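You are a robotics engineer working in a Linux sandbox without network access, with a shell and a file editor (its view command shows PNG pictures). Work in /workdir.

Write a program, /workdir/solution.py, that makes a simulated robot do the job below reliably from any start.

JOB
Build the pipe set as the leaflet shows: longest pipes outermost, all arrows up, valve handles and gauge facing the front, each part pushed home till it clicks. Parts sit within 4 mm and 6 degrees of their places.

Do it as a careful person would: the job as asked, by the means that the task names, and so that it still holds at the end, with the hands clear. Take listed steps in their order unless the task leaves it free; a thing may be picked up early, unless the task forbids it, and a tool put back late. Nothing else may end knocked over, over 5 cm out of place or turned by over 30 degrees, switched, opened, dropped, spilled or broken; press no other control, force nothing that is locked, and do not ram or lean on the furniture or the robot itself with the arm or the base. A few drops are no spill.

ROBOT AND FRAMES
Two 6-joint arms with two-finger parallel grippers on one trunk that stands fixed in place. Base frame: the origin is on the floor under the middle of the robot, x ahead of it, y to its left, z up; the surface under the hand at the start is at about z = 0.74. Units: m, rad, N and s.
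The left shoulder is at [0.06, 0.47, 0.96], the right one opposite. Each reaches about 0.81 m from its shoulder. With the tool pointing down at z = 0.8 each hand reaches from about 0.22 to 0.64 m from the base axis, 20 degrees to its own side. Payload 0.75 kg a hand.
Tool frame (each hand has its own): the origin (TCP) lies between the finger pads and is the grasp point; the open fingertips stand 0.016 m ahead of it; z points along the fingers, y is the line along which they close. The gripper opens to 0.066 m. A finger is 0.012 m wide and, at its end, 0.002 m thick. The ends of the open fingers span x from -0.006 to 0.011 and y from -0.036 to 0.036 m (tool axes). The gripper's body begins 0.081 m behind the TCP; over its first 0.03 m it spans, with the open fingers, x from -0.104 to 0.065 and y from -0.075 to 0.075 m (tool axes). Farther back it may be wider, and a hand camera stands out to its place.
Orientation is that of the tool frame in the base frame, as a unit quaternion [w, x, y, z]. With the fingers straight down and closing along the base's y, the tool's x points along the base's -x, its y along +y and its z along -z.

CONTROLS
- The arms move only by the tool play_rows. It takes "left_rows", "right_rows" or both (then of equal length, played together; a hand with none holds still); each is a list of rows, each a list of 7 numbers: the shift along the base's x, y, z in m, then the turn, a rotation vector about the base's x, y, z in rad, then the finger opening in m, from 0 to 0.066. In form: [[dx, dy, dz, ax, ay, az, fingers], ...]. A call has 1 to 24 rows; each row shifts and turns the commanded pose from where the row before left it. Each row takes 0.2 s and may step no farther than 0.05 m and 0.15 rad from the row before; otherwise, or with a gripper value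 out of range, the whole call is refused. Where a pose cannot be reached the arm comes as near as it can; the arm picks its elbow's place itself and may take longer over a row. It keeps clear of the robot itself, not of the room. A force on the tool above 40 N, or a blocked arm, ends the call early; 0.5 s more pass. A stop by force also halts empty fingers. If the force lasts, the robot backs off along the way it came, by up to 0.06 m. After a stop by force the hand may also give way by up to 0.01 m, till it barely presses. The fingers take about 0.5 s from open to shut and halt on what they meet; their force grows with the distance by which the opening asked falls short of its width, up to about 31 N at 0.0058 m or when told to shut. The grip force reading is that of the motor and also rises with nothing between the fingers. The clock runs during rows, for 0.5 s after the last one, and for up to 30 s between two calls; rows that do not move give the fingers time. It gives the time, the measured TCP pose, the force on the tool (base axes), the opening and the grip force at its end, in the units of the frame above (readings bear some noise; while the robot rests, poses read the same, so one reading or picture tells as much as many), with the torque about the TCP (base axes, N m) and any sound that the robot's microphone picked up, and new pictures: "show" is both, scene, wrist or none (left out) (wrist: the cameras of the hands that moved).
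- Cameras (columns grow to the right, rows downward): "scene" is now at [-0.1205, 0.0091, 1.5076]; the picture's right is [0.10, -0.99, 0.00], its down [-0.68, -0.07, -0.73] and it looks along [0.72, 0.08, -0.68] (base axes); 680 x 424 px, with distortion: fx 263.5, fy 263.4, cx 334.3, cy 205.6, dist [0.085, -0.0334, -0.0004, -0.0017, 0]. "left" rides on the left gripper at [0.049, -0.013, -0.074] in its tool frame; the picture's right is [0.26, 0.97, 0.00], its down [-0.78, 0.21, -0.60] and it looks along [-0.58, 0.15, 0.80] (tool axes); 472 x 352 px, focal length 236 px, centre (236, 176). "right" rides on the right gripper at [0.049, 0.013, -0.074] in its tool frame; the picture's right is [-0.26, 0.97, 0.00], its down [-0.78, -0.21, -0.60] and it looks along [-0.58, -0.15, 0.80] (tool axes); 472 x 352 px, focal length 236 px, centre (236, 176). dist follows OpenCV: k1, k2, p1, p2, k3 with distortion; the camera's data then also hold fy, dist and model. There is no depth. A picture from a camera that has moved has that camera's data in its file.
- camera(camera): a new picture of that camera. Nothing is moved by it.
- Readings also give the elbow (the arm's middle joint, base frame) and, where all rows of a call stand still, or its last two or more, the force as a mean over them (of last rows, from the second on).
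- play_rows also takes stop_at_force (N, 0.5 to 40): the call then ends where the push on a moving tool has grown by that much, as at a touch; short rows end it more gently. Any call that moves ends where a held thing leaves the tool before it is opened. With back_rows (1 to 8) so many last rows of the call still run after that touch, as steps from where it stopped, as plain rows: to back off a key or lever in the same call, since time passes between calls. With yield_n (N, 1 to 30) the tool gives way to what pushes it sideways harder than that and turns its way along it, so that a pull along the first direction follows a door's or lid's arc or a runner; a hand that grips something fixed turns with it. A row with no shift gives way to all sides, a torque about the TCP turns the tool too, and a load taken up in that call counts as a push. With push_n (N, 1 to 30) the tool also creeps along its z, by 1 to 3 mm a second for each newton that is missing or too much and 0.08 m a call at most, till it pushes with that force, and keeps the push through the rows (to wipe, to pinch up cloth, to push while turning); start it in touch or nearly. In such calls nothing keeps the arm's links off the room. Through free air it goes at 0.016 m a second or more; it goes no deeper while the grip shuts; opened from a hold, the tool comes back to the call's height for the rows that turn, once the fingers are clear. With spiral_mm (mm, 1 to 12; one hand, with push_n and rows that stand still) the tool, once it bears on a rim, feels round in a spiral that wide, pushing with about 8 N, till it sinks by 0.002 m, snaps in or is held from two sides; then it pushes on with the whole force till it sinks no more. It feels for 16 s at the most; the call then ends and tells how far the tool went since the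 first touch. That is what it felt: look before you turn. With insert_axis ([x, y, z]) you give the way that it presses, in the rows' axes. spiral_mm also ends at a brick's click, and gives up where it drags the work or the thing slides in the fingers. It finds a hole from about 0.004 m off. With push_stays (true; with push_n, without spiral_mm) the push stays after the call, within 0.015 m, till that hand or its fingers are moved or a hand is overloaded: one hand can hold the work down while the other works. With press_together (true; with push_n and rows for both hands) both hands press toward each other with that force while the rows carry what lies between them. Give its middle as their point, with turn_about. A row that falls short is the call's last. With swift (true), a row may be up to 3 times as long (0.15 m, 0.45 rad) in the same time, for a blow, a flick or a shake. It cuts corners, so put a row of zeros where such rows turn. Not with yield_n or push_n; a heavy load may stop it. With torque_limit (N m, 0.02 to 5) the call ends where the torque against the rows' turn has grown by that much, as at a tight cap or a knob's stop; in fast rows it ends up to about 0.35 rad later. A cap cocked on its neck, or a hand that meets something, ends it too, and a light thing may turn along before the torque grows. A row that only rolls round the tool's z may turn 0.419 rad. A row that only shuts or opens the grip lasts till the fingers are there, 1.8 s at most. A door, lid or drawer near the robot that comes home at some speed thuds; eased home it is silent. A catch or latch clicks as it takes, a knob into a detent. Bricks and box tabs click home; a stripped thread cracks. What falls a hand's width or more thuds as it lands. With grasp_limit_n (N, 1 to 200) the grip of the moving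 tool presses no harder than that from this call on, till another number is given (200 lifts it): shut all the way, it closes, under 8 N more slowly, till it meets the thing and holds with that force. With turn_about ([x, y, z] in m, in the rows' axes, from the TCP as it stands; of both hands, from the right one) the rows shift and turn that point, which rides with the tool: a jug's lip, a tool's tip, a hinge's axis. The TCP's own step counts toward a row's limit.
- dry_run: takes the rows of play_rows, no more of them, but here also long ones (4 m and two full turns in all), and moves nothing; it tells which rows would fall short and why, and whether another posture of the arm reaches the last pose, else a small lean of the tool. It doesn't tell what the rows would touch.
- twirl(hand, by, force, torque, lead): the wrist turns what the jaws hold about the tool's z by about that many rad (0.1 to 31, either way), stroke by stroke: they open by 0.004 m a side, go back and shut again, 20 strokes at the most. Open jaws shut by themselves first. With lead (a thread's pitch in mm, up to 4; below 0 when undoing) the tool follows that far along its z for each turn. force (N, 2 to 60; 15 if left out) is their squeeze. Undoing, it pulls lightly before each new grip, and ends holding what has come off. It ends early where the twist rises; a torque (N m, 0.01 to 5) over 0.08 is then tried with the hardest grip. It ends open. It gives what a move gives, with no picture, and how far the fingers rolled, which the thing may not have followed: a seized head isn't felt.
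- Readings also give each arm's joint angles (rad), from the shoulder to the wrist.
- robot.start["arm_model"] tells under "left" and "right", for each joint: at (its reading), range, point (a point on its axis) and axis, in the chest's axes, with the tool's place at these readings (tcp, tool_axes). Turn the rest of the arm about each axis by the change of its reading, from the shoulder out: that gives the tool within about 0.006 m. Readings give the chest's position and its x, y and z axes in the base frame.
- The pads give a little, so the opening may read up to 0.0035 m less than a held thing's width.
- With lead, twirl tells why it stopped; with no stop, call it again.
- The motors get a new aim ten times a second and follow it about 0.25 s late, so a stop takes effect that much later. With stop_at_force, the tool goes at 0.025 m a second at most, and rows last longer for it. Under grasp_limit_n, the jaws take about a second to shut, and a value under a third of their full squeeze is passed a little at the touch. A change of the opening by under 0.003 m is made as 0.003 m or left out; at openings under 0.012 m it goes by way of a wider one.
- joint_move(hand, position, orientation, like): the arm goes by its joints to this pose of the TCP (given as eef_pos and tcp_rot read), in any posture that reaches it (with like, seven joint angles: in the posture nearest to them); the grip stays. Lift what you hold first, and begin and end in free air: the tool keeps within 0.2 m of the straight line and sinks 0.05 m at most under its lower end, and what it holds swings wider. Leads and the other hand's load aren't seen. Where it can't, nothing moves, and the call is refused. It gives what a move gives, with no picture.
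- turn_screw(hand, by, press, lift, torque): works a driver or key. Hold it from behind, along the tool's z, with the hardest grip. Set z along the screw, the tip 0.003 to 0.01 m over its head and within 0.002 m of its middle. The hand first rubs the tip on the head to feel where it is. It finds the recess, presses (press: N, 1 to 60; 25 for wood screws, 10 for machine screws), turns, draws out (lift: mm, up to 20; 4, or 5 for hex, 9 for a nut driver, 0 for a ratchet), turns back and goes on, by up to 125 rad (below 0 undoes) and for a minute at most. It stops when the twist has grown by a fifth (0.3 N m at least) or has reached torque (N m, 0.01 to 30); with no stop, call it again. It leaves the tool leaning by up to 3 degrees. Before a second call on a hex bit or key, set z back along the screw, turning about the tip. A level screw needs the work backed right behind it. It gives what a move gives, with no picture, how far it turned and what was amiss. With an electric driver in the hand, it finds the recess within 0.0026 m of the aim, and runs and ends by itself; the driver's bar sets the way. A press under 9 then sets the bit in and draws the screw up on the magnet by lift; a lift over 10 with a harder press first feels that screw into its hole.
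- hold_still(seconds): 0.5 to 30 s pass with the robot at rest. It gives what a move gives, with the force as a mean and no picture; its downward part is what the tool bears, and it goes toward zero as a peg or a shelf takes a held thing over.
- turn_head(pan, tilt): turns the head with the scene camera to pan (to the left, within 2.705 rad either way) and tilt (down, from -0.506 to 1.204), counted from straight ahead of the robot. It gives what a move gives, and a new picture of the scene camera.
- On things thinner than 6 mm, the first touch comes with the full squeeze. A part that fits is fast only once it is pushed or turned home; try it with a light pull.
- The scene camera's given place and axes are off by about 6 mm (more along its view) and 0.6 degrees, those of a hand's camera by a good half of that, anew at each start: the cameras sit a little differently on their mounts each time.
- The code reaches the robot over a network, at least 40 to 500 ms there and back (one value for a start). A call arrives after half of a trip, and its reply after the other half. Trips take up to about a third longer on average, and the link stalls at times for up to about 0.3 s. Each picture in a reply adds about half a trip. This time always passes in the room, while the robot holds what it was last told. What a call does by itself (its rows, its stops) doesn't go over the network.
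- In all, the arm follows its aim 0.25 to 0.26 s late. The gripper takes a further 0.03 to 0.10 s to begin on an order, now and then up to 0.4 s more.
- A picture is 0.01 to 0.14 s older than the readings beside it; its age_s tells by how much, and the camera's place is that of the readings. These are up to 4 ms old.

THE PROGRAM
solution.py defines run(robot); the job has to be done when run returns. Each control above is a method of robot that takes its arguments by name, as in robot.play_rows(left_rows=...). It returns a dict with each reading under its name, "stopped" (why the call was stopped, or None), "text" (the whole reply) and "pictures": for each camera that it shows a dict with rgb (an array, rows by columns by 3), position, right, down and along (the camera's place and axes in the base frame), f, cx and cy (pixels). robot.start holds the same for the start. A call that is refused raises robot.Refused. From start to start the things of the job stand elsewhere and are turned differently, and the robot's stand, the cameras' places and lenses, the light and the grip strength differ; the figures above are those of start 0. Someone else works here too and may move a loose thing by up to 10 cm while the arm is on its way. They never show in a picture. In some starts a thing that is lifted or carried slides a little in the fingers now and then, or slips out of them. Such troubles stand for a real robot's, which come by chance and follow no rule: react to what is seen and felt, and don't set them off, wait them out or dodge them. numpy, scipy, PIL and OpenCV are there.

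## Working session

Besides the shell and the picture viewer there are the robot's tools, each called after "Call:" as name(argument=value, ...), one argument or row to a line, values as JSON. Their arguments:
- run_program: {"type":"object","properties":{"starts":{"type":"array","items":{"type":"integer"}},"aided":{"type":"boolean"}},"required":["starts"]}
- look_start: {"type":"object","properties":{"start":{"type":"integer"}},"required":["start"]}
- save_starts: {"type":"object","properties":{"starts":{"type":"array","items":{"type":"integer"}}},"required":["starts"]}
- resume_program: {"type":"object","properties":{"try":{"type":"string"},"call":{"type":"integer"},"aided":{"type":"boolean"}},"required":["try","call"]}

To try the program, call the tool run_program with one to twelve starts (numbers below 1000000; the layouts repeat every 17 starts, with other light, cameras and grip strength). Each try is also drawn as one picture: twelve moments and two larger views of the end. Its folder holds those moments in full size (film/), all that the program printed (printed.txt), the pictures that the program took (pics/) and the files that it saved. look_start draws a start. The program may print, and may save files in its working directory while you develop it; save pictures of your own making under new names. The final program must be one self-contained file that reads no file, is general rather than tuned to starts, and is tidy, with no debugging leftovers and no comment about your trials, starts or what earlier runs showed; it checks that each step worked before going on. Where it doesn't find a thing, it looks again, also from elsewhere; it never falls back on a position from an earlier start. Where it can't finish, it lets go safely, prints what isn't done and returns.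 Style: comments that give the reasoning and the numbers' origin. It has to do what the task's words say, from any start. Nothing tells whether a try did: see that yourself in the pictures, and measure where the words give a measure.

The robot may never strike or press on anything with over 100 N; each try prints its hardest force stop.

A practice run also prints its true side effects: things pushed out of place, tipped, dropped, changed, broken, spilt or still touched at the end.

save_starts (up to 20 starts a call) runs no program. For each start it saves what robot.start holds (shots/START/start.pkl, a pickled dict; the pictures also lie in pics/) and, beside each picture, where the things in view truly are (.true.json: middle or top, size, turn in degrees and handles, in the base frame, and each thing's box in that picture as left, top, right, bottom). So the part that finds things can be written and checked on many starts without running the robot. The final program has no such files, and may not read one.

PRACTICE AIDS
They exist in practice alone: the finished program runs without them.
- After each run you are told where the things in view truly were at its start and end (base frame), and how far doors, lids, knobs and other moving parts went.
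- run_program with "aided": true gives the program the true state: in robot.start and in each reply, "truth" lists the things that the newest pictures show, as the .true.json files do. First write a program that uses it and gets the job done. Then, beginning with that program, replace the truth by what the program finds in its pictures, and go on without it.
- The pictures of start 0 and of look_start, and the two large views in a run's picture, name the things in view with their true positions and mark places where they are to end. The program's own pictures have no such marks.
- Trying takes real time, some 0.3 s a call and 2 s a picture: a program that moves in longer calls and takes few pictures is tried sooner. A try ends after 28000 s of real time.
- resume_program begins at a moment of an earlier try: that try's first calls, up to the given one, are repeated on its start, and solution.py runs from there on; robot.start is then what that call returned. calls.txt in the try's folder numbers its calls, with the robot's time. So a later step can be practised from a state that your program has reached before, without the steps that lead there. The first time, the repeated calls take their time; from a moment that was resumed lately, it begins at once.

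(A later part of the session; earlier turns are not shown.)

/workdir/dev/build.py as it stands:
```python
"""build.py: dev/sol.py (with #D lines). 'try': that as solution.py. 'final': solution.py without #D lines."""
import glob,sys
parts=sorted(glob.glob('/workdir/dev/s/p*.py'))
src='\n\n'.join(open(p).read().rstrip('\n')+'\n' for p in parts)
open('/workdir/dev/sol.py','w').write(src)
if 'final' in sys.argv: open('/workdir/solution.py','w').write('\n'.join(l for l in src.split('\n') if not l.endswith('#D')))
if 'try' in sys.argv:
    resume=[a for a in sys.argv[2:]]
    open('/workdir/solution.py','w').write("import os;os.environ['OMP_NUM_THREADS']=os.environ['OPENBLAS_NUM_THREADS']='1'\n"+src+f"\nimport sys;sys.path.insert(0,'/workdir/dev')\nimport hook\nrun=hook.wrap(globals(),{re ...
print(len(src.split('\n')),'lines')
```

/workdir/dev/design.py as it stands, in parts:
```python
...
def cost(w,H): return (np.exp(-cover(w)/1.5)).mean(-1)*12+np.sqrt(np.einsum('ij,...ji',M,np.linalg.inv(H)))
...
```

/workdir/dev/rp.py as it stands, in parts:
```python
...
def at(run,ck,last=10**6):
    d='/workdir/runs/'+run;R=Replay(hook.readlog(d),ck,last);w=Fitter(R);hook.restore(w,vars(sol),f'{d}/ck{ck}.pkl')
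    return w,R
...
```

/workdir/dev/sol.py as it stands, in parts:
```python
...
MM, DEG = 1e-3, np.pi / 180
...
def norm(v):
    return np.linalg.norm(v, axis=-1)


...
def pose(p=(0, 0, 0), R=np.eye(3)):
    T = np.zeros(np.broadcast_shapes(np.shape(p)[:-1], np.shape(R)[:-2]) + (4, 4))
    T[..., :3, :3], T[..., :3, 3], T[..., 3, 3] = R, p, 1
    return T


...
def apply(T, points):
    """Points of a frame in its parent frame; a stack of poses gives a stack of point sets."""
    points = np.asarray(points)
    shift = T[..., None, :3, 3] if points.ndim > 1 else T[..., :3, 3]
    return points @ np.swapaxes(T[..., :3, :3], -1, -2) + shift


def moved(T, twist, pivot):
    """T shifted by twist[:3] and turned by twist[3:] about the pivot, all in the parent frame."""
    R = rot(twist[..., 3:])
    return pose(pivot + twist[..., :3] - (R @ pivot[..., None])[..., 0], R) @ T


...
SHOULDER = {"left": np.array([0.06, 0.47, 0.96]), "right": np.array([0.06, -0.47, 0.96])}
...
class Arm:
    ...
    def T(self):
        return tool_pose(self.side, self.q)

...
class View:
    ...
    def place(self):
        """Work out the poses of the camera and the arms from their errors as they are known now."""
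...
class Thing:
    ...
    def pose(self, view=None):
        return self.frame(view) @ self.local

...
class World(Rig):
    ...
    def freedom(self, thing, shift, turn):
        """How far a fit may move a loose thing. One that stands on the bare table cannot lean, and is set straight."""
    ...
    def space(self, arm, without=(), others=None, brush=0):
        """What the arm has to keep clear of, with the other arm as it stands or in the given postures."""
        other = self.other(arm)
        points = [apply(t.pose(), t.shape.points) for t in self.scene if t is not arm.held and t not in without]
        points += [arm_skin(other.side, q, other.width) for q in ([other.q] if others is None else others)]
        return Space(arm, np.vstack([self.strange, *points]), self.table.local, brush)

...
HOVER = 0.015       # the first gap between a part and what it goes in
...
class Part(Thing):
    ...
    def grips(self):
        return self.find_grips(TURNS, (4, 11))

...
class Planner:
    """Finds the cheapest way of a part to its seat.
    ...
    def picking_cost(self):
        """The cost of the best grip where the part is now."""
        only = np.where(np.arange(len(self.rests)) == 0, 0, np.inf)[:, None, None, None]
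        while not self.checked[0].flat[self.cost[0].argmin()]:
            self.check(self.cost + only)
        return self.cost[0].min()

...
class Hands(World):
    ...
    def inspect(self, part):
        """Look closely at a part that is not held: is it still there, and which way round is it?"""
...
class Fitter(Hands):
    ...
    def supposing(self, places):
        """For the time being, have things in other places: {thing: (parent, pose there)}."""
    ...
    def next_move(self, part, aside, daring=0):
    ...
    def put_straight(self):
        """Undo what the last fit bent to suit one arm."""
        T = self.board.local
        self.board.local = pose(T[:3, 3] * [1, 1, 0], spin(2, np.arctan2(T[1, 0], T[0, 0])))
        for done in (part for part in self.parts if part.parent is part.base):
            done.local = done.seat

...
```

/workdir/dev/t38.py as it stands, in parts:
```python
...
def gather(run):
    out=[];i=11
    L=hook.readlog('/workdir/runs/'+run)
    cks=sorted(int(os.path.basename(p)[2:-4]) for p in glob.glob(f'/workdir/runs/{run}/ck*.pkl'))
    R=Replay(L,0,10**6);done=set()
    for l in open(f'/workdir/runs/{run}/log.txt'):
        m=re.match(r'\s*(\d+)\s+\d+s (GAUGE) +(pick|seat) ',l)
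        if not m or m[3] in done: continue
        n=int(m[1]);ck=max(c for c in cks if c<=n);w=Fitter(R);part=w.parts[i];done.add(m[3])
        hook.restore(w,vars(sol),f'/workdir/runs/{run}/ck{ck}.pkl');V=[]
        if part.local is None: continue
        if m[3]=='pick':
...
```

```bash
cd /workdir/dev; cat lg.sh; cat rp.py | head -50; ls ../runs/023_start64 | head -20; W=200 ./lg.sh 023_start64 0 700 'board|BOARD|slid|^[0-9 ]*[A-Z]{4}|brush' | cut -c1-220 | head -70
```

```text
#!/bin/bash
# lg.sh run from to [regex]
awk -v a=$2 -v b=$3 '$1>=a && $1<=b' /workdir/runs/$1/log.txt | grep -E "${4:-.}" | sed 's/np.float64//g;s/array//g;s/  */ /g;s/COLLET COVER ON THE/COVER/;s/collet cover on the/cover/' | cut -c1-${W:-170}
"""rp.py run ck calls [cols scale]: replay offline from a checkpoint; overlays of the last fit at those calls."""
from ds import *
import hook,os
class Done(BaseException): pass
class Replay:
    class Refused(Exception): pass
    def __init__(s,L,n,last): s.L={x[0]:x for x in L};s.start=L[0][3];s.n=n;s.last=last
    def __getattr__(s,name):
        def g(**k):
            s.n+=1
            if s.n>s.last or s.n not in s.L: raise Done
            x=s.L[s.n]
            if x[1]!=name or set(x[2])!=set(k): print('DIVERGED at',s.n,name,list(k),x[1],list(x[2]));raise Done
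            return x[3]
        return g
def at(run,ck,last=10**6):
    d='/workdir/runs/'+run;R=Replay(hook.readlog(d),ck,last);w=Fitter(R);hook.restore(w,vars(sol),f'{d}/ck{ck}.pkl')
    return w,R
def views_at(w,R,n):
    r=R.L[n][3];w.note(r);return [View(r['pictures'][a.side],a,w.other(a)) for a in w.arms if a.side in r['pictures']]
def ov(v,scene,wanted,scale=1.4):
    P,u,n,a,b,o=outline(v,wanted,scene,3);im=cv2.resize(v.rgb,None,fx=scale,fy=scale,interpolation=cv2.INTER_CUBIC)
    if len(P):
        off,su=edges_near(v,u,n,a,b,4);sh=su*np.exp(-.5*(off/.7)**2);sh=sh.sum(1)/(sh.sum(1)+.06)
        for x,s,c in zip((u+.5)*scale-.5,sh,a!=b): cv2.circle(im,tuple(np.round(x).astype(int)),1,((0,255,0) if s>.5 else (255,0,255)) if c else (255,255,0),-1)
    return im[::-1,::-1]
if __name__=='__main__':
    calls=[int(x) for x in sys.argv[3].split(',')];w,R=at(sys.argv[1],int(sys.argv[2]),max(calls));ims={}
    np.set_printoptions(precision=1);fit0=sol.fit
    def fit1(views,free,scene,*a,**k):
        r=fit0(views,free,scene,*a,**k)
        if R.n in calls: ims[R.n]=[ov(v,scene,list(r),float(sys.argv[5]) if len(sys.argv)>5 else 1.4) for v in views[-3:]]
        return r
    sol.fit=fit1
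    if os.environ.get('V'): sol.LOG=lambda *a:print(R.n,*[round(x,2) if isinstance(x,float) else x for x in a])
    try: hook.go_on(w)
    except (Done,Trouble): pass
    finally: sheet(sum(ims.values(),[]),'/workdir/v/a.png',int(sys.argv[4]) if len(sys.argv)>4 else 2)
calls.txt
ck0.pkl
ck107.pkl
ck119.pkl
ck134.pkl
ck146.pkl
ck160.pkl
ck176.pkl
ck190.pkl
ck205.pkl
ck224.pkl
ck238.pkl
ck25.pkl
ck258.pkl
ck273.pkl
ck281.pkl
ck296.pkl
ck311.pkl
ck325.pkl
ck332.pkl
 25 50s board [] 0.83 [1.3 1.3 1.4 1.4] [-115.5 -100.8 -0. 0. 0. 1.6] 0.68 []
 25 50s BOARD slide right 0.87
 28 88s support board [569. 717.] 0.79
 33 99s slid [-1.1 1. 0.2 0.3 0.2 0.2] [ 7.7 6.5 -7.9]
 80 244s support board [ 803. 1024.] 0.78
 82 248s support board [778. 993.] 0.78
 90 258s support board [1166. 1482.] 0.79
 124 353s support board [800. 996.] 0.8
 126 356s support board [ 847. 1046.] 0.81
 134 366s support board [ 855. 1093.] 0.78
 166 445s support board [522. 666.] 0.78
 168 448s support board [510. 653.] 0.78
 176 460s support board [ 785. 1010.] 0.78
 194 510s support board [375. 431.] 0.87
 196 513s support board [338. 397.] 0.85
 198 516s support board [353. 406.] 0.87
 200 519s support board [348. 400.] 0.87
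 242 630s support board [392. 540.] 0.72
 244 634s support board [422. 573.] 0.73
 246 636s support board [406. 565.] 0.72
 248 639s support board [405. 572.] 0.71
 250 642s support board [418. 581.] 0.72
 258 653s support board [564. 796.] 0.71
 299 756s support board [ 995. 1275.] 0.78
 301 760s support board [1021. 1283.] 0.8
 311 780s support board [1120. 1426.] 0.78
 350 871s support board [1162. 1509.] 0.77
 352 874s support board [1170. 1531.] 0.76
 360 886s support board [1250. 1670.] 0.75
 368 913s brush 2.0
 375 930s brush 2.0
 388 958s brush 2.0
 396 982s brush 2.0
 408 1007s brush 2.0
 416 1031s brush 2.0
 429 1061s brush 2.0
 436 1080s brush 2.0
 447 1100s brush 2.0
 454 1120s brush 2.0
 466 1142s brush 2.0
 476 1167s brush 2.0
 487 1188s brush 2.0
 495 1207s brush 2.0
 507 1232s brush 2.0
 517 1260s brush 2.0
 529 1283s brush 2.0
 537 1307s brush 2.0
 550 1338s brush 2.0
 558 1358s brush 2.0
 572 1392s brush 2.0
 580 1417s brush 2.0
 592 1441s brush 2.0
 599 1461s brush 2.0
 611 1483s brush 2.0
 619 1506s brush 2.0
 630 1527s brush 2.0
 639 1549s brush 2.0
 651 1571s brush 2.0
 660 1594s brush 2.0
```

```bash
cd /workdir/dev; W=200 ./lg.sh 023_start64 25 470 ' (pick|seat|set_down|take_over) ' | cut -c1-200 | head -40; cat t16.py
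```

```text
 52 174s RED TAPED COPPER PIPE pick left 6.03 pitch 45 at [-3.4 -3.6 86.9] q [-0.9 0.5 1.9 0.9 1.1 -2.3]
 60 191s RED TAPED COPPER PIPE take_over right 5.11 pitch -34 at [ 0. 0. 49.] q [0.6 0.5 1.5 0.7 1.3 1.8]
 75 223s RED TAPED COPPER PIPE seat right 1.15 pitch -61 at [ 1.7 0.1 52.2] q [ 0.9 0.8 1.5 -1.4 0.9 -1.1]
 97 281s BLUE TAPED COPPER PIPE pick left 6.78 pitch 75 at [-5.8 -3.5 38.8] q [-1.1 0.9 1.7 1.5 1.3 -2.6]
 107 311s BLUE TAPED COPPER PIPE take_over right 5.29 pitch 54 at [ 1.7 0.6 76.8] q [ 0.6 0.5 1.5 1.1 0.8 -1.3]
 119 336s BLUE TAPED COPPER PIPE seat right 0.39 pitch 16 at [ 1.9 -2.8 77.9] q [ 0.7 0.5 1.5 -0.3 1. 1.1]
 139 381s LONG COPPER PIPE pick left 6.32 pitch 74 at [ 0. -0. 62.] q [ 0.1 0.9 1.6 -1.1 1.6 2.5]
 146 397s LONG COPPER PIPE take_over right 5.85 pitch -55 at [ 0. 0. 106.] q [0.7 0.7 1.1 1. 0.9 1.9]
 160 423s LONG COPPER PIPE seat right 1.09 pitch -46 at [ 0.8 0.9 110.8] q [ 0.7 0.8 1. -0.7 0.7 -2.1]
 183 482s LONG PLASTIC PIPE pick left 3.38 pitch 75 at [ 0. 0. 84.] q [ 0.1 0.8 1.7 -1.3 1.4 2.5]
 190 496s LONG PLASTIC PIPE seat left 2.9 pitch 77 at [ 1. 1.2 84.2] q [-1. 1.1 0.8 -1.8 0.4 2. ]
 216 557s LONG PLASTIC PIPE set_down left 5.22 pitch 74 at [ 2.2 -1. 84. ] q [-1.2 0.8 1.6 1.9 1. -2.5]
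 230 598s LONG PLASTIC PIPE pick right 0.63 pitch 30 at [-0. -0. 62.] q [ 0.8 0.8 1.4 0.6 0.8 -1.3]
 238 615s LONG PLASTIC PIPE seat right 0.35 pitch 32 at [-0.8 -1.3 61.6] q [ 0.9 0.5 1.7 -0.6 1.2 2.1]
 265 676s COVER RED TAPED COPPER PIPE pick left 10.22 pitch 15 at [ 1.4 1.1 14.8] q [-0.4 0.4 2.2 -0.4 0.7 2.4]
 273 697s COVER RED TAPED COPPER PIPE set_down left 7.09 pitch 12 at [-1.8 1.8 16.6] q [-1. 0.9 1.1 -0. 0.9 -0.1]
 288 733s COVER RED TAPED COPPER PIPE pick right 3.11 pitch 30 at [-3.5 -0.3 14.1] q [ 1.1 0.9 1.4 -0.7 0.8 1.5]
 296 745s COVER RED TAPED COPPER PIPE seat right 0.77 pitch 29 at [ 4.1 3.9 16. ] q [ 0.5 0.7 1.3 0.5 0.8 -1.1]
 317 795s COVER BLUE TAPED COPPER PIPE pick left 10.32 pitch 30 at [-1.7 3. 14.1] q [-0.5 1. 1.1 -0.4 0.6 0.7]
 325 809s COVER BLUE TAPED COPPER PIPE set_down left 7.37 pitch 29 at [-2.8 0.4 14.2] q [-1.1 0.9 1.3 0.6 0.7 -1.3]
 339 845s COVER BLUE TAPED COPPER PIPE pick right 3.13 pitch 30 at [ 0.9 -3.4 14.1] q [ 0.8 0.9 1.3 0.7 0.8 -1.5]
 347 861s COVER BLUE TAPED COPPER PIPE seat right 0.76 pitch 29 at [ 0.7 4.2 15. ] q [ 0.4 0.7 1.4 0.6 1.1 -1.9]
 368 913s COVER LONG COPPER PIPE pick right 10.73 pitch 9 at [-0.6 1.3 16.9] q [ 1. 0.7 1.6 -0.2 0.9 2.1]
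 375 930s COVER LONG COPPER PIPE set_down right 8.41 pitch 7 at [-1.3 1.3 18.4] q [ 1. 0.7 1.6 -0.2 0.9 1.7]
 388 958s COVER LONG COPPER PIPE pick right 10.74 pitch 9 at [-1.2 0.8 16.9] q [ 1. 0.7 1.6 -0.2 0.9 1.7]
 396 982s COVER LONG COPPER PIPE set_down right 8.59 pitch 6 at [-1.3 1.7 16.7] q [ 1. 0.7 1.6 -0.1 0.9 1.7]
 408 1007s COVER LONG COPPER PIPE pick right 10.68 pitch 21 at [-3. 1.2 16.4] q [ 1.1 0.7 1.6 -0.5 0.8 1.8]
 416 1031s COVER LONG COPPER PIPE set_down right 8.44 pitch 18 at [ 2.3 -3.8 17.5] q [ 0.8 0.7 1.6 0.4 0.8 -1.7]
 429 1061s COVER LONG COPPER PIPE pick right 10.69 pitch 21 at [-3. 1.2 16.4] q [ 1.1 0.7 1.6 -0.5 0.8 1.8]
 436 1080s COVER LONG COPPER PIPE set_down right 8.3 pitch 18 at [-3.3 2.2 18.6] q [ 1.1 0.7 1.6 -0.4 0.8 1.8]
 447 1100s COVER LONG COPPER PIPE pick right 10.67 pitch 21 at [-3. 1.2 16.4] q [ 1.1 0.7 1.6 -0.5 0.9 1.8]
 454 1120s COVER LONG COPPER PIPE set_down right 8.36 pitch 18 at [-3.5 2. 18.1] q [ 1.1 0.7 1.6 -0.4 0.8 1.8]
 466 1142s COVER LONG COPPER PIPE pick right 10.65 pitch 21 at [-3. 1.2 16.4] q [ 1.1 0.7 1.6 -0.5 0.8 1.8]
from t15 import *
def loadf(k):
    L=pickle.load(open(f'/workdir/runs/{RUNS[k]}/log.pkl','rb'))
    w=Fitter(Fake(L[0][2]));P,w.table.local,w.strange,E=pickle.load(open(f'/workdir/dev/cache/found{k}.pkl','rb'))
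    P=P[:3]+[P[i] for i in (3,4,5,6,9,10,11,12,13,14,15,16,7,8,17,18)]
    for s,p in zip(w.things,P): s.attach(w.table,p)
    return w
def fake(w,full):
    def advance(_,p,aside=False):
        t=time.process_time();s=''
        while not aside and (nb:=w.in_the_way(p)): advance(0,nb,True)
        try:
          for _ in range(8):
            m=w.next_move(p,aside,0);arm=m.arm;T=m.place@m.grip;op=m.opening
            q=joints_for(arm.side,T);sp=w.space(arm,[p],[]);g=apply(m.grip,[.003,0,.004])*1000
            s+=f" | {m.cost:.1f} {arm.side[0]} {m.kind} th{np.degrees(np.arctan2(-T[2,0],-T[2,2])):.0f} lw{leeway(q):.2f} rm{sp.room(q[None],op)[0]*1000:.0f}"+(f" h{g[2]:.0f}" if m.kind in('pick','take_over') else '')
            for a in w.arms: a.held=None
            if m.kind in('pick','take_over'):
                arm.reading=q-arm.errors[:6];p.attach(arm,m.place);arm.held=p;arm.release=op;arm.width=m.width-.002
            else:
                p.attach(w.table,m.place)
                if m.kind=='seat' or aside: break
        except Trouble as e: s+=' FAIL '+str(e)
        for a in w.arms: a.held=None
        if not aside: p.parent=p.base;p.local=p.seat
        if full or aside or s.count('|')>3 or 'FAIL' in s or 'rm-' in s or time.process_time()-t>15: print(f'  {"ASIDE "*aside}{p.name[-16:]:16s} {time.process_time()-t:.0f}s',s,flush=True)
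        return True
    w.advance=advance;w.slide_board=lambda g:w.board.attach(w.table,g)
if __name__=='__main__':
  G=None;sol.LOG=lambda *a:print(*[round(x,2) if isinstance(x,float) else x for x in a]);np.set_printoptions(precision=1)
  for k in map(int,sys.argv[1:]):
    w=loadf(k);print('start',k,flush=True);fake(w,len(sys.argv)==2)
    if G:
        for p,g in zip(w.parts,G): p.__dict__['grips']=g
    else:
        t=time.process_time();G=[p.grips for p in w.parts];print([g.T.shape[:2] for g in G],time.process_time()-t)
    t=time.process_time();[w.freedom(p,1,1) for p in w.parts];w.persist(w.place_board);w.sort_out();print('  room',round(time.process_time()-t))
    for p in w.parts: w.advance(0,p)
    print('  cpu',round(time.process_time()-t))
```

```bash
cd /workdir/dev; python3 build.py >/dev/null; cat > t41.py <<'E'
from rp import *
import time,glob
np.set_printoptions(precision=2,suppress=True,linewidth=200)
def cover_costs(w,place,margin=0,lim=31):
    out=[]
    with w.supposing({w.board:(None,place),**{p:(p.base,p.seat) for p in w.parts[:4]}}):
        spaces=[w.space(a,w.loose,[],-margin) for a in w.arms]
        for c in w.parts[4:8]:
            seat=c.base.pose()@c.seat
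            P=Planner(spaces,c,np.array([seat]*2),np.array([c.travel+HOVER]*2))
            steep=P.grips.T[:,0,2,2]<-np.cos(lim*DEG)
            P.cost[:,:,~steep]=np.inf;P.checked=np.isinf(P.cost)
            out.append(P.picking_cost())
    return np.array(out)
if __name__=='__main__':
  for d in sorted(glob.glob('/workdir/runs/02[13]_start*')):
    run=os.path.basename(d);cks=sorted(int(os.path.basename(f)[2:-4]) for f in glob.glob(d+'/ck*.pkl'))
    try: w,R=at(run,cks[1])
    except Exception as e: print(run,e);continue
    for tag,ck in (('start',cks[1]),('later',cks[6])):
        w,R=at(run,ck);w.put_straight();now=w.board.pose()
        sockets=apply(now,[p.seat[:3,3] for p in w.parts[:4]]);reach=np.min([norm((sockets-s)[...,:2]) for s in SHOULDER.values()],0)
        for p in w.parts:
            if p.parent is not w.table: p.parent=w.table;p.local=None
        t=time.process_time()
        print(run,'L%d'%(int(run.split('start')[1])%17),tag,now[:2,3],round(np.degrees(np.arctan2(now[1,0],now[0,0]))),reach,cover_costs(w,now),round(time.process_time()-t,1),flush=True)
E
timeout 550 python3 t41.py
```

```text
021_start35 list index out of range
023_start53 L2 start [0.45 0.03] -95 [0.56 0.6  0.51 0.53] [1.13 1.19  inf  inf] 0.5
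023_start53 L2 later [0.45 0.03] -95 [0.56 0.6  0.51 0.53] [1.12 1.2  1.1   inf] 1.3
023_start54 L3 start [0.49 0.02] -90 [0.6  0.62 0.54 0.56] [1.16 1.22  inf  inf] 0.3
023_start54 L3 later [0.49 0.02] -90 [0.6  0.62 0.54 0.56] [1.17 1.3   inf  inf] 0.3
023_start55 L4 start [0.56 0.01] 94 [0.66 0.64 0.61 0.58] [1.49 1.39  inf  inf] 0.2
023_start55 L4 later [0.56 0.01] 94 [0.66 0.64 0.61 0.59] [1.5  1.39  inf  inf] 0.2
023_start56 L5 start [ 0.53 -0.03] -84 [0.65 0.62 0.59 0.58] [1.41 1.16  inf  inf] 0.2
023_start56 L5 later [ 0.53 -0.03] -84 [0.65 0.62 0.59 0.58] [1.23 1.22 1.13  inf] 0.6
023_start57 L6 start [ 0.47 -0.01] -89 [0.61 0.59 0.54 0.53] [1.21 1.16  inf  inf] 0.4
023_start57 L6 later [ 0.47 -0.01] -89 [0.6  0.59 0.54 0.53] [1.15 1.12 1.1   inf] 0.9
023_start58 L7 start [0.53 0.01] -87 [0.63 0.65 0.57 0.6 ] [1.31 1.36  inf  inf] 0.2
023_start58 L7 later [0.54 0.01] -87 [0.63 0.65 0.57 0.6 ] [1.2  1.47 1.13  inf] 0.8
023_start59 L8 start [0.5  0.02] -90 [0.6  0.63 0.54 0.57] [1.16 1.32  inf  inf] 0.3
023_start59 L8 later [0.46 0.02] -88 [0.58 0.6  0.51 0.54] [1.14 1.2   inf  inf] 0.5
023_start60 L9 start [ 0.55 -0.05] 4 [0.61 0.68 0.54 0.76] [1.26 1.85  inf  inf] 0.2
023_start60 L9 later [ 0.46 -0.04] -4 [0.56 0.62 0.51 0.68] [1.14 1.19  inf  inf] 0.6
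023_start61 L10 start [ 0.48 -0.  ] -86 [0.6  0.6  0.53 0.55] [1.19 1.19  inf  inf] 0.4
023_start61 L10 later [0.48 0.  ] -85 [0.59 0.6  0.53 0.55] [1.21 1.18  inf  inf] 0.5
023_start62 L11 start [0.5  0.03] -89 [0.6  0.64 0.54 0.58] [1.15 1.38  inf  inf] 0.3
023_start62 L11 later [0.5  0.03] -89 [0.6  0.64 0.54 0.58] [1.15 1.37 1.1   inf] 1.0
023_start63 L12 start [0.51 0.03] -91 [0.6  0.64 0.55 0.58] [1.17 1.44  inf  inf] 0.3
023_start63 L12 later [0.51 0.03] -91 [0.6  0.64 0.55 0.58] [1.16 1.39 1.11  inf] 0.9
023_start64 L13 start [ 0.62 -0.06] -158 [0.74 0.65 0.83 0.57] [inf inf inf inf] 0.1
023_start64 L13 later [ 0.51 -0.16] -157 [0.59 0.5  0.68 0.41] [1.13 1.12  inf  inf] 0.6
```

```bash
cd /workdir/dev; for s in 53 54 55 56 57 58 59 60 61 62 63; do echo $s; W=110 ./lg.sh 023_start$s 0 1700 'COVER ON THE LONG.* (pick|seat|set_down|take_over) |brush' | cut -c1-100; done | head -80
```

```text
53
 224 640s COVER LONG COPPER PIPE pick left 10.76 pitch 30 at [-1. 3.4 14.1] q [-0.6 1.1 0.8 -0.5 0.9
 232 658s COVER LONG COPPER PIPE set_down left 7.83 pitch 29 at [ 2.7 2.8 14.2] q [-0.9 0.7 1.8 -0.7
 244 686s COVER LONG COPPER PIPE pick left 2.48 pitch 45 at [ 3.1 3.9 12.9] q [-0.8 0.7 1.8 -1.1 0.9
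 254 708s COVER LONG COPPER PIPE seat left 0.59 pitch 44 at [-3.8 0.7 12.6] q [-0.4 0.7 1.6 -0.9 1. 
 276 771s COVER LONG PLASTIC PIPE pick right 2.74 pitch 45 at [-4.8 1.2 12.9] q [ 1.2 0.7 1.8 -1. 1.
 283 786s COVER LONG PLASTIC PIPE seat right 0.66 pitch 46 at [-0.5 -4.7 13.9] q [ 1. 0.7 1.5 -1. 1.
54
 31 102s COVER LONG PLASTIC PIPE ASIDE pick left 3.7 pitch 45 at [-2.1 4.5 12.9] q [-0.5 1.1 1. -0.9
 39 116s COVER LONG PLASTIC PIPE ASIDE set_down left 1.23 pitch 46 at [ 1.9 2.6 12.8] q [-0.7 0.7 1.
 264 668s COVER LONG COPPER PIPE pick left 2.62 pitch 45 at [-4.8 -1. 12.9] q [-1.2 0.8 1.7 1.1 0.9 
 271 680s COVER LONG COPPER PIPE seat left 0.6 pitch 46 at [-4.5 0.2 12.9] q [-0.4 0.7 1.5 -1. 0.9 1
 292 734s COVER LONG PLASTIC PIPE pick right 3.12 pitch 45 at [ 0.9 -4.9 12.9] q [ 1. 0.9 1.5 1.3 0.
 304 761s COVER LONG PLASTIC PIPE seat right 0.68 pitch 47 at [-2.3 -5.2 13.5] q [ 0.9 0.8 1.4 -1. 1
55
 276 636s COVER LONG COPPER PIPE pick right 2.99 pitch 45 at [-4.9 0.9 12.9] q [ 1.3 0.9 1.4 -1.1 0.
 285 656s COVER LONG COPPER PIPE seat right 0.65 pitch 44 at [ 0.8 4.1 13.3] q [ 0.8 0.8 1.3 -1. 0.7
 310 713s COVER LONG PLASTIC PIPE pick left 3.13 pitch 45 at [ 0. 4.9 12.9] q [-0.9 1. 1.3 -1.1 0.7 
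 318 732s COVER LONG PLASTIC PIPE seat left 0.65 pitch 44 at [ 4.7 0.3 13.3] q [-0.4 0.8 1.3 -1. 0.9
 342 782s brush 2.0
56
 220 610s COVER LONG COPPER PIPE pick left 3.1 pitch 45 at [-4.9 0.5 12.9] q [-1.2 1. 1.1 1. 0.6 -1.
 229 632s COVER LONG COPPER PIPE seat left 0.63 pitch 47 at [-4.2 0.3 12.8] q [-0.4 0.8 1.4 -1. 0.9 
 248 683s COVER LONG PLASTIC PIPE pick right 2.63 pitch 45 at [ 3. -3.9 12.9] q [ 0.6 0.7 1.8 1. 0.9
 256 706s COVER LONG PLASTIC PIPE seat right 0.67 pitch 47 at [-2.3 -4. 12.5] q [ 0.8 0.7 1.4 -1.1 0
57
 209 502s COVER LONG COPPER PIPE pick left 2.45 pitch 45 at [ 2.4 4.3 12.9] q [-0.9 0.8 1.7 -1.2 0.8
 218 524s COVER LONG COPPER PIPE seat left 0.63 pitch 46 at [ 1. -5. 13.5] q [-1. 0.7 1.5 1. 0.9 -1.
 242 588s COVER LONG PLASTIC PIPE pick right 2.54 pitch 45 at [-3.9 3. 12.9] q [ 1.2 0.7 1.8 -0.8 1.
 250 604s COVER LONG PLASTIC PIPE seat right 0.62 pitch 46 at [ 4.9 0.7 12. ] q [ 0.4 0.7 1.6 1. 1. 
58
 227 619s COVER LONG COPPER PIPE pick left 3.12 pitch 45 at [-4.9 0.8 12.9] q [-1.1 1.1 1. 1. 0.6 -1
 235 640s COVER LONG COPPER PIPE seat left 0.67 pitch 47 at [-5.9 -1.2 13.1] q [-0.4 0.7 1.5 -1.1 0.
 259 703s COVER LONG PLASTIC PIPE pick right 2.71 pitch 45 at [ 3.6 -3.4 12.9] q [ 0.7 1. 1.2 0.8 1.
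 268 726s COVER LONG PLASTIC PIPE seat right 0.65 pitch 44 at [-1.5 -6.1 14.1] q [ 0.8 0.8 1.3 -1. 0
59
 255 668s COVER LONG COPPER PIPE pick left 10.65 pitch 30 at [-2.8 2.1 14.1] q [-0.7 1.1 0.9 0. 0.7 
 264 682s COVER LONG COPPER PIPE set_down left 7.85 pitch 30 at [ 2.8 2. 14. ] q [-0.9 0.7 1.7 -0.7 
 277 715s COVER LONG COPPER PIPE pick left 2.59 pitch 45 at [ 2.9 4. 12.9] q [-0.8 0.7 1.8 -1.1 0.9 
 284 729s COVER LONG COPPER PIPE seat left 0.61 pitch 45 at [-5.5 0.7 13. ] q [-0.4 0.6 1.7 -1.1 0.9
 304 780s COVER LONG PLASTIC PIPE pick right 9.77 pitch 0 at [-0. 0. 15.] q [ 1.1 0.7 1.5 0. 0.9 -2.
 315 808s COVER LONG PLASTIC PIPE set_down right 7.83 pitch -4 at [ 0.2 0.3 15.9] q [ 0.8 0.6 1.7 -0
 328 839s COVER LONG PLASTIC PIPE pick right 2.82 pitch 45 at [ 2.5 -4.3 12.9] q [ 0.4 0.7 1.9 1. 1.
 337 856s COVER LONG PLASTIC PIPE seat right 0.62 pitch 47 at [ 6.1 0.2 13.6] q [ 0.4 0.7 1.6 1.1 0.
60
 253 633s COVER LONG COPPER PIPE pick left 2.65 pitch 45 at [ 0.3 4.9 12.9] q [-0.5 0.8 1.6 -1.2 0.7
 263 654s COVER LONG COPPER PIPE seat left 0.66 pitch 47 at [ 1.8 4.7 13.8] q [-0.8 0.7 1.5 -1.1 0.8
 282 697s COVER LONG PLASTIC PIPE pick left 10.61 pitch 45 at [-4.8 -1. 12.9] q [-0.9 0.9 1.3 1.1 0.
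 292 713s COVER LONG PLASTIC PIPE set_down left 7.38 pitch 46 at [ 1.5 3.7 13.5] q [-0.6 0.7 1.9 -1.
 305 740s COVER LONG PLASTIC PIPE pick right 3.2 pitch 45 at [-4.4 -2.2 12.9] q [ 1.3 1. 1.1 -1. 0.6
 315 763s COVER LONG PLASTIC PIPE seat right 0.85 pitch 46 at [-0.8 -3.4 13.7] q [ 0.5 1. 1. 0.8 0.7
61
 256 676s COVER LONG COPPER PIPE pick left 2.77 pitch 45 at [-3.5 -3.5 12.9] q [-1.1 0.7 2. 1. 1. -2
 268 704s COVER LONG COPPER PIPE seat left 0.65 pitch 47 at [ 1. -5.1 12.7] q [-1. 0.7 1.6 1. 1. -2.
 292 763s COVER LONG PLASTIC PIPE pick right 2.47 pitch 45 at [ 2.1 -4.5 12.9] q [ 0.7 0.8 1.7 1.2 0
 300 783s COVER LONG PLASTIC PIPE seat right 0.57 pitch 45 at [-1.7 -4.8 12.9] q [ 0.9 0.7 1.5 -1. 0
62
 229 658s COVER LONG COPPER PIPE pick left 3.06 pitch 45 at [-3.6 3.4 12.9] q [-1.2 0.9 1.4 1.2 0.6 
 239 685s COVER LONG COPPER PIPE seat left 0.58 pitch 47 at [-4.8 -0.1 12.6] q [-0.3 0.7 1.6 -1.1 0.
 269 764s COVER LONG PLASTIC PIPE pick right 3.61 pitch 45 at [ 0.1 -4.9 12.9] q [ 1. 1.1 0.9 0.7 0.
 278 788s COVER LONG PLASTIC PIPE seat right 0.64 pitch 46 at [-1.1 -5.6 12.4] q [ 0.9 0.8 1.4 -1. 0
63
 213 623s COVER LONG COPPER PIPE pick left 2.78 pitch 45 at [-4.8 -1.3 12.9] q [-1.1 0.9 1.5 1.1 0.9
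 222 646s COVER LONG COPPER PIPE seat left 0.61 pitch 46 at [-4.9 -0.1 12.5] q [-0.3 0.7 1.5 -1. 0.9
 249 724s COVER LONG PLASTIC PIPE pick right 2.95 pitch 45 at [-4.9 0.1 12.9] q [ 1.3 0.9 1.5 -1.1 0
 258 746s COVER LONG PLASTIC PIPE seat right 0.65 pitch 46 at [ 4.6 -0.4 13.1] q [ 0.5 0.8 1.4 1. 0.
```

```bash
cd /workdir/dev; sed -i 's/lim=31/lim=46/; s/cover_costs(w,now),round/cover_costs(w,now),cover_costs(w,now,3*MM),round/' t41.py; timeout 550 python3 t41.py | grep later; cat > t42.py <<'E'
from t41 import *
for run in ('023_start64','023_start60'):
    w,R=at(run,25 if run.endswith('64') else sorted(int(os.path.basename(f)[2:-4]) for f in glob.glob('/workdir/runs/'+run+'/ck*.pkl'))[1]);w.put_straight();now=w.board.pose()
    print(run,now[:2,3],np.degrees(np.arctan2(now[1,0],now[0,0])))
    for tw in [(-115,-100,0),(-135,-100,0),(-155,-100,0),(-115,-100,10),(-115,-100,20),(-115,-100,-10),(-115,-100,-20),(-115,-50,0),(-155,-50,0),(-90,0,0),(-120,0,0),(-150,0,0),(-180,0,0),(-100,0,20),(-100,0,-20)]:
        P=moved(now,np.array([tw[0]*MM,tw[1]*MM,0,0,0,tw[2]*DEG]),now[:3,3])
        sockets=apply(P,[p.seat[:3,3] for p in w.parts[:4]]);reach=np.min([norm((sockets-s)[...,:2]) for s in SHOULDER.values()],0)
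        print(tw,reach,cover_costs(w,P),cover_costs(w,P,3*MM))
E
python3 t42.py
```

```text
023_start53 L2 later [0.45 0.03] -95 [0.56 0.6  0.51 0.53] [1.03 1.06 1.   1.  ] [1.62 1.71 1.58 1.6 ] 6.4
023_start54 L3 later [0.49 0.02] -90 [0.6  0.62 0.54 0.56] [1.06 1.1  1.01 1.02] [1.64 1.7  1.64 1.67] 2.3
023_start55 L4 later [0.56 0.01] 94 [0.66 0.64 0.61 0.59] [1.21 1.19 1.06 1.04] [1.86 1.81 1.72 1.68] 1.9
023_start56 L5 later [ 0.53 -0.03] -84 [0.65 0.62 0.59 0.58] [1.17 1.08 1.04 1.04] [1.81 1.72 1.63 1.67] 3.7
023_start57 L6 later [ 0.47 -0.01] -89 [0.6  0.59 0.54 0.53] [1.07 1.04 1.01 1.  ] [1.64 1.69 1.61 1.61] 5.2
023_start58 L7 later [0.54 0.01] -87 [0.63 0.65 0.57 0.6 ] [1.12 1.16 1.02 1.05] [1.73 1.76 1.68 1.68] 5.2
023_start59 L8 later [0.46 0.02] -88 [0.58 0.6  0.51 0.54] [1.06 1.09 1.   1.02] [1.69 1.72 1.63 1.6 ] 3.2
023_start60 L9 later [ 0.46 -0.04] -4 [0.56 0.62 0.51 0.68] [1.02 1.07 1.05 1.29] [1.66 1.66 1.69 1.85] 4.1
023_start61 L10 later [0.48 0.  ] -85 [0.59 0.6  0.53 0.55] [1.04 1.09 1.   1.02] [1.69 1.69 1.59 1.64] 3.8
023_start62 L11 later [0.5  0.03] -89 [0.6  0.64 0.54 0.58] [1.05 1.19 1.01 1.04] [1.7  1.75 1.61 1.68] 5.5
023_start63 L12 later [0.51 0.03] -91 [0.6  0.64 0.55 0.58] [1.07 1.13 1.02 1.04] [1.67 1.77 1.61 1.64] 5.3
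023_start64 L13 later [ 0.51 -0.16] -157 [0.59 0.5  0.68 0.41] [1.08 1.    inf 0.99] [1.76 1.65  inf 1.58] 3.6
023_start64 [ 0.62 -0.06] -158.44967058206748
(-115, -100, 0) [0.59 0.5  0.68 0.41] [1.08 1.01  inf 0.99] [1.73 1.62  inf 1.59]
(-135, -100, 0) [0.57 0.48 0.66 0.4 ] [1.06 1.   2.02 0.99] [1.68 1.61 3.4  1.6 ]
(-155, -100, 0) [0.55 0.47 0.64 0.38] [1.02 0.99 1.47 1.  ] [1.66 1.6  2.24 1.6 ]
(-115, -100, 10) [0.59 0.5  0.68 0.41] [1.13 1.04  inf 0.99] [1.75 1.62  inf 1.61]
(-115, -100, 20) [0.59 0.5  0.68 0.41] [1.08 1.01  inf 0.99] [1.71 1.6   inf 1.59]
(-115, -100, -10) [0.58 0.5  0.67 0.42] [1.04 0.99 1.77 0.99] [1.68 1.61 2.63 1.59]
(-115, -100, -20) [0.58 0.5  0.66 0.43] [1.06 1.   1.29 0.99] [1.69 1.6  1.99 1.6 ]
(-115, -50, 0) [0.62 0.53 0.7  0.45] [1.12 1.03  inf 0.98] [1.79 1.64  inf 1.6 ]
(-155, -50, 0) [0.59 0.5  0.67 0.42] [1.06 1.   2.08 0.99] [1.69 1.61 3.44 1.62]
(-90, 0, 0) [0.67 0.58 0.75 0.5 ] [1.35 1.09  inf 1.  ] [1.93 1.74  inf 1.59]
(-120, 0, 0) [0.64 0.56 0.73 0.48] [1.2  1.05  inf 0.99] [1.85 1.68  inf 1.61]
(-150, 0, 0) [0.62 0.54 0.71 0.46] [1.11 1.02 1.61 0.99] [1.76 1.63 2.36 1.62]
(-180, 0, 0) [0.6  0.52 0.68 0.44] [1.07 1.   1.39 0.98] [1.69 1.61 2.12 1.62]
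(-100, 0, 20) [0.66 0.57 0.72 0.48] [1.42 1.25 1.52 0.99] [2.09 1.84 2.16 1.62]
(-100, 0, -20) [0.65 0.58 0.72 0.52] [1.15 1.06  inf 1.  ] [1.78 1.64  inf 1.63]
023_start60 [ 0.55 -0.05] 4.177424187591555
(-115, -100, 0) [0.46 0.53 0.39 0.61] [0.99 1.01 1.02 1.1 ] [1.61 1.6  1.66 1.73]
(-135, -100, 0) [0.44 0.51 0.38 0.59] [0.98 1.   1.04 1.05] [1.61 1.6  1.67 1.68]
(-155, -100, 0) [0.43 0.5  0.37 0.57] [0.98 0.99 1.04 1.02] [1.62 1.61 1.69 1.66]
(-115, -100, 10) [0.45 0.53 0.38 0.62] [0.98 1.   1.   1.08] [1.59 1.61 1.63 1.68]
(-115, -100, 20) [0.45 0.53 0.36 0.62] [0.98 1.02 1.01 1.16] [1.58 1.61 1.63 1.77]
(-115, -100, -10) [0.46 0.53 0.41 0.59] [0.98 1.01 1.04 1.06] [1.64 1.64 1.65 1.68]
(-115, -100, -20) [0.47 0.52 0.43 0.58] [1.01 1.11 1.05 1.03] [1.71 1.78 1.66 1.68]
(-115, -50, 0) [0.49 0.56 0.43 0.64] [0.99 1.04 1.03 1.16] [1.62 1.62 1.67 1.77]
(-155, -50, 0) [0.47 0.53 0.41 0.6 ] [0.99 1.   1.05 1.06] [1.62 1.62 1.73 1.69]
(-90, 0, 0) [0.55 0.61 0.49 0.69] [1.01 1.07 1.03 1.3 ] [1.65 1.72 1.68 1.94]
(-120, 0, 0) [0.53 0.59 0.47 0.66] [1.   1.08 1.04 1.23] [1.63 1.65 1.72 1.79]
(-150, 0, 0) [0.51 0.57 0.46 0.64] [1.01 1.03 1.05 1.14] [1.63 1.63 1.77 1.78]
(-180, 0, 0) [0.5  0.55 0.45 0.62] [0.99 1.03 1.08 1.08] [1.64 1.66 1.84 1.7 ]
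(-100, 0, 20) [0.53 0.61 0.45 0.69] [1.01 1.12 0.98 1.35] [1.62 1.75 1.61 1.93]
(-100, 0, -20) [0.56 0.6  0.53 0.65] [1.02 1.16 1.03 1.19] [1.7  1.79 1.67 1.79]
```

```bash
cd /workdir/dev; ls ../runs/023_start64/ck*.pkl | sed 's/.*ck//;s/.pkl//' | sort -n | tr '\n' ' ' | cut -c1-200; cat > t43.py <<'E'
from t41 import *
w,R=at('023_start64',396);p=w.parts[6]
print(p.parent, p.local)
w,R=at('023_start64',int(sys.argv[1]),int(sys.argv[1])+8);p=w.parts[6]
w.put_straight()
w.inspect(p)
print(p.local)
for k in range(2):
    m=w.next_move(p,False);T=m.place@m.grip
    print(m.kind,m.arm.side,m.cost,np.degrees(np.arctan2(-T[2,0],-T[2,2])),apply(m.grip,[.003,0,.004])/MM)
    w.freedom(p,1,1);print(p.local)
E
python3 t43.py 381
```

```text
0 25 36 42 60 75 90 107 119 134 146 160 176 190 205 224 238 258 273 281 296 311 325 332 347 360 375 382 396 403 416 424 436 443 454 461 476 483 495 502 517 524 537 544 558 566 580 587 599 606 619 626 
<sol.Arm object at 0x7f1615b3e850> [[-0.83  0.54 -0.11  0.  ]
 [ 0.54  0.84  0.01 -0.  ]
 [ 0.09 -0.05 -0.99  0.02]
 [ 0.    0.    0.    1.  ]]Traceback (most recent call last):
  File "/workdir/dev/t43.py", line 4, in <module>
    w,R=at('023_start64',int(sys.argv[1]),int(sys.argv[1])+8);p=w.parts[6]
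        ~~^^^^^^^^^^^^^^^^^^^^^^^^^^^^^^^^^^^^^^^^^^^^^^^^^^^
  File "/workdir/dev/rp.py", line 17, in at
    d='/workdir/runs/'+run;R=Replay(hook.readlog(d),ck,last);w=Fitter(R);hook.restore(w,vars(sol),f'{d}/ck{ck}.pkl')
                                                                         ~~~~~~~~~~~~^^^^^^^^^^^^^^^^^^^^^^^^^^^^^^^
  File "/workdir/dev/hook.py", line 28, in restore
    S=pickle.load(open(name,'rb'))
                  ~~~~^^^^^^^^^^^
FileNotFoundError: [Errno 2] No such file or directory: '/workdir/runs/023_start64/ck381.pkl'
```

```bash
cd /workdir/dev; sed -i '2,3d' t43.py; python3 t43.py 382; W=200 ./lg.sh 023_start64 382 396
```

```text
[[ 1.    0.   -0.    0.33]
 [-0.    1.    0.   -0.09]
 [ 0.   -0.    1.   -0.  ]
 [ 0.    0.    0.    1.  ]]
pick right 10.83052825861789 8.749114150500876 [ 0.98 -1.01 16.89]
[[ 1.    0.    0.    0.33]
 [-0.    1.   -0.   -0.09]
 [-0.    0.    1.    0.  ]
 [ 0.    0.    0.    1.  ]]
pick right 3.773646754494953 33.131493736234354 [-3.12  0.99 13.03]
[[ 1.    0.   -0.    0.33]
 [-0.    1.    0.   -0.09]
 [ 0.   -0.    1.    0.  ]
 [ 0.    0.    0.    1.  ]]
 388 958s support cover long copper pipe [212. 273.] 0.77
 388 958s inspect 2 [ 0.6 -0. -1.1] [-0.1 -0. -0.1]
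 388 958s brush 2.0
 388 958s COVER LONG COPPER PIPE pick right 10.74 pitch 9 at [-1.2 0.8 16.9] q [ 1. 0.7 1.6 -0.2 0.9 1.7]
 391 975s refit [-0.6 0. -0.3] [-0. -0. -0.] [41. 37. 37. 37. 37.] [71. 86.]
 391 975s support cover long copper pipe [71. 86.] 0.82
 393 978s at [ 0.6 -0.4 0.8 0.1 -0.1 -0.2] [-0.8 0.5 2.9]
 394 980s width 27.3 29.0 32.6
 396 982s refit [-1.1 -0.8 -0.2] [ 0.3 -2.8 -0. ] [ 50. -12. 47. 45. 45. 45. 44.] [ 87. 105.]
 396 982s brush 2.0
 396 982s COVER LONG COPPER PIPE set_down right 8.59 pitch 6 at [-1.3 1.7 16.7] q [ 1. 0.7 1.6 -0.1 0.9 1.7]
```

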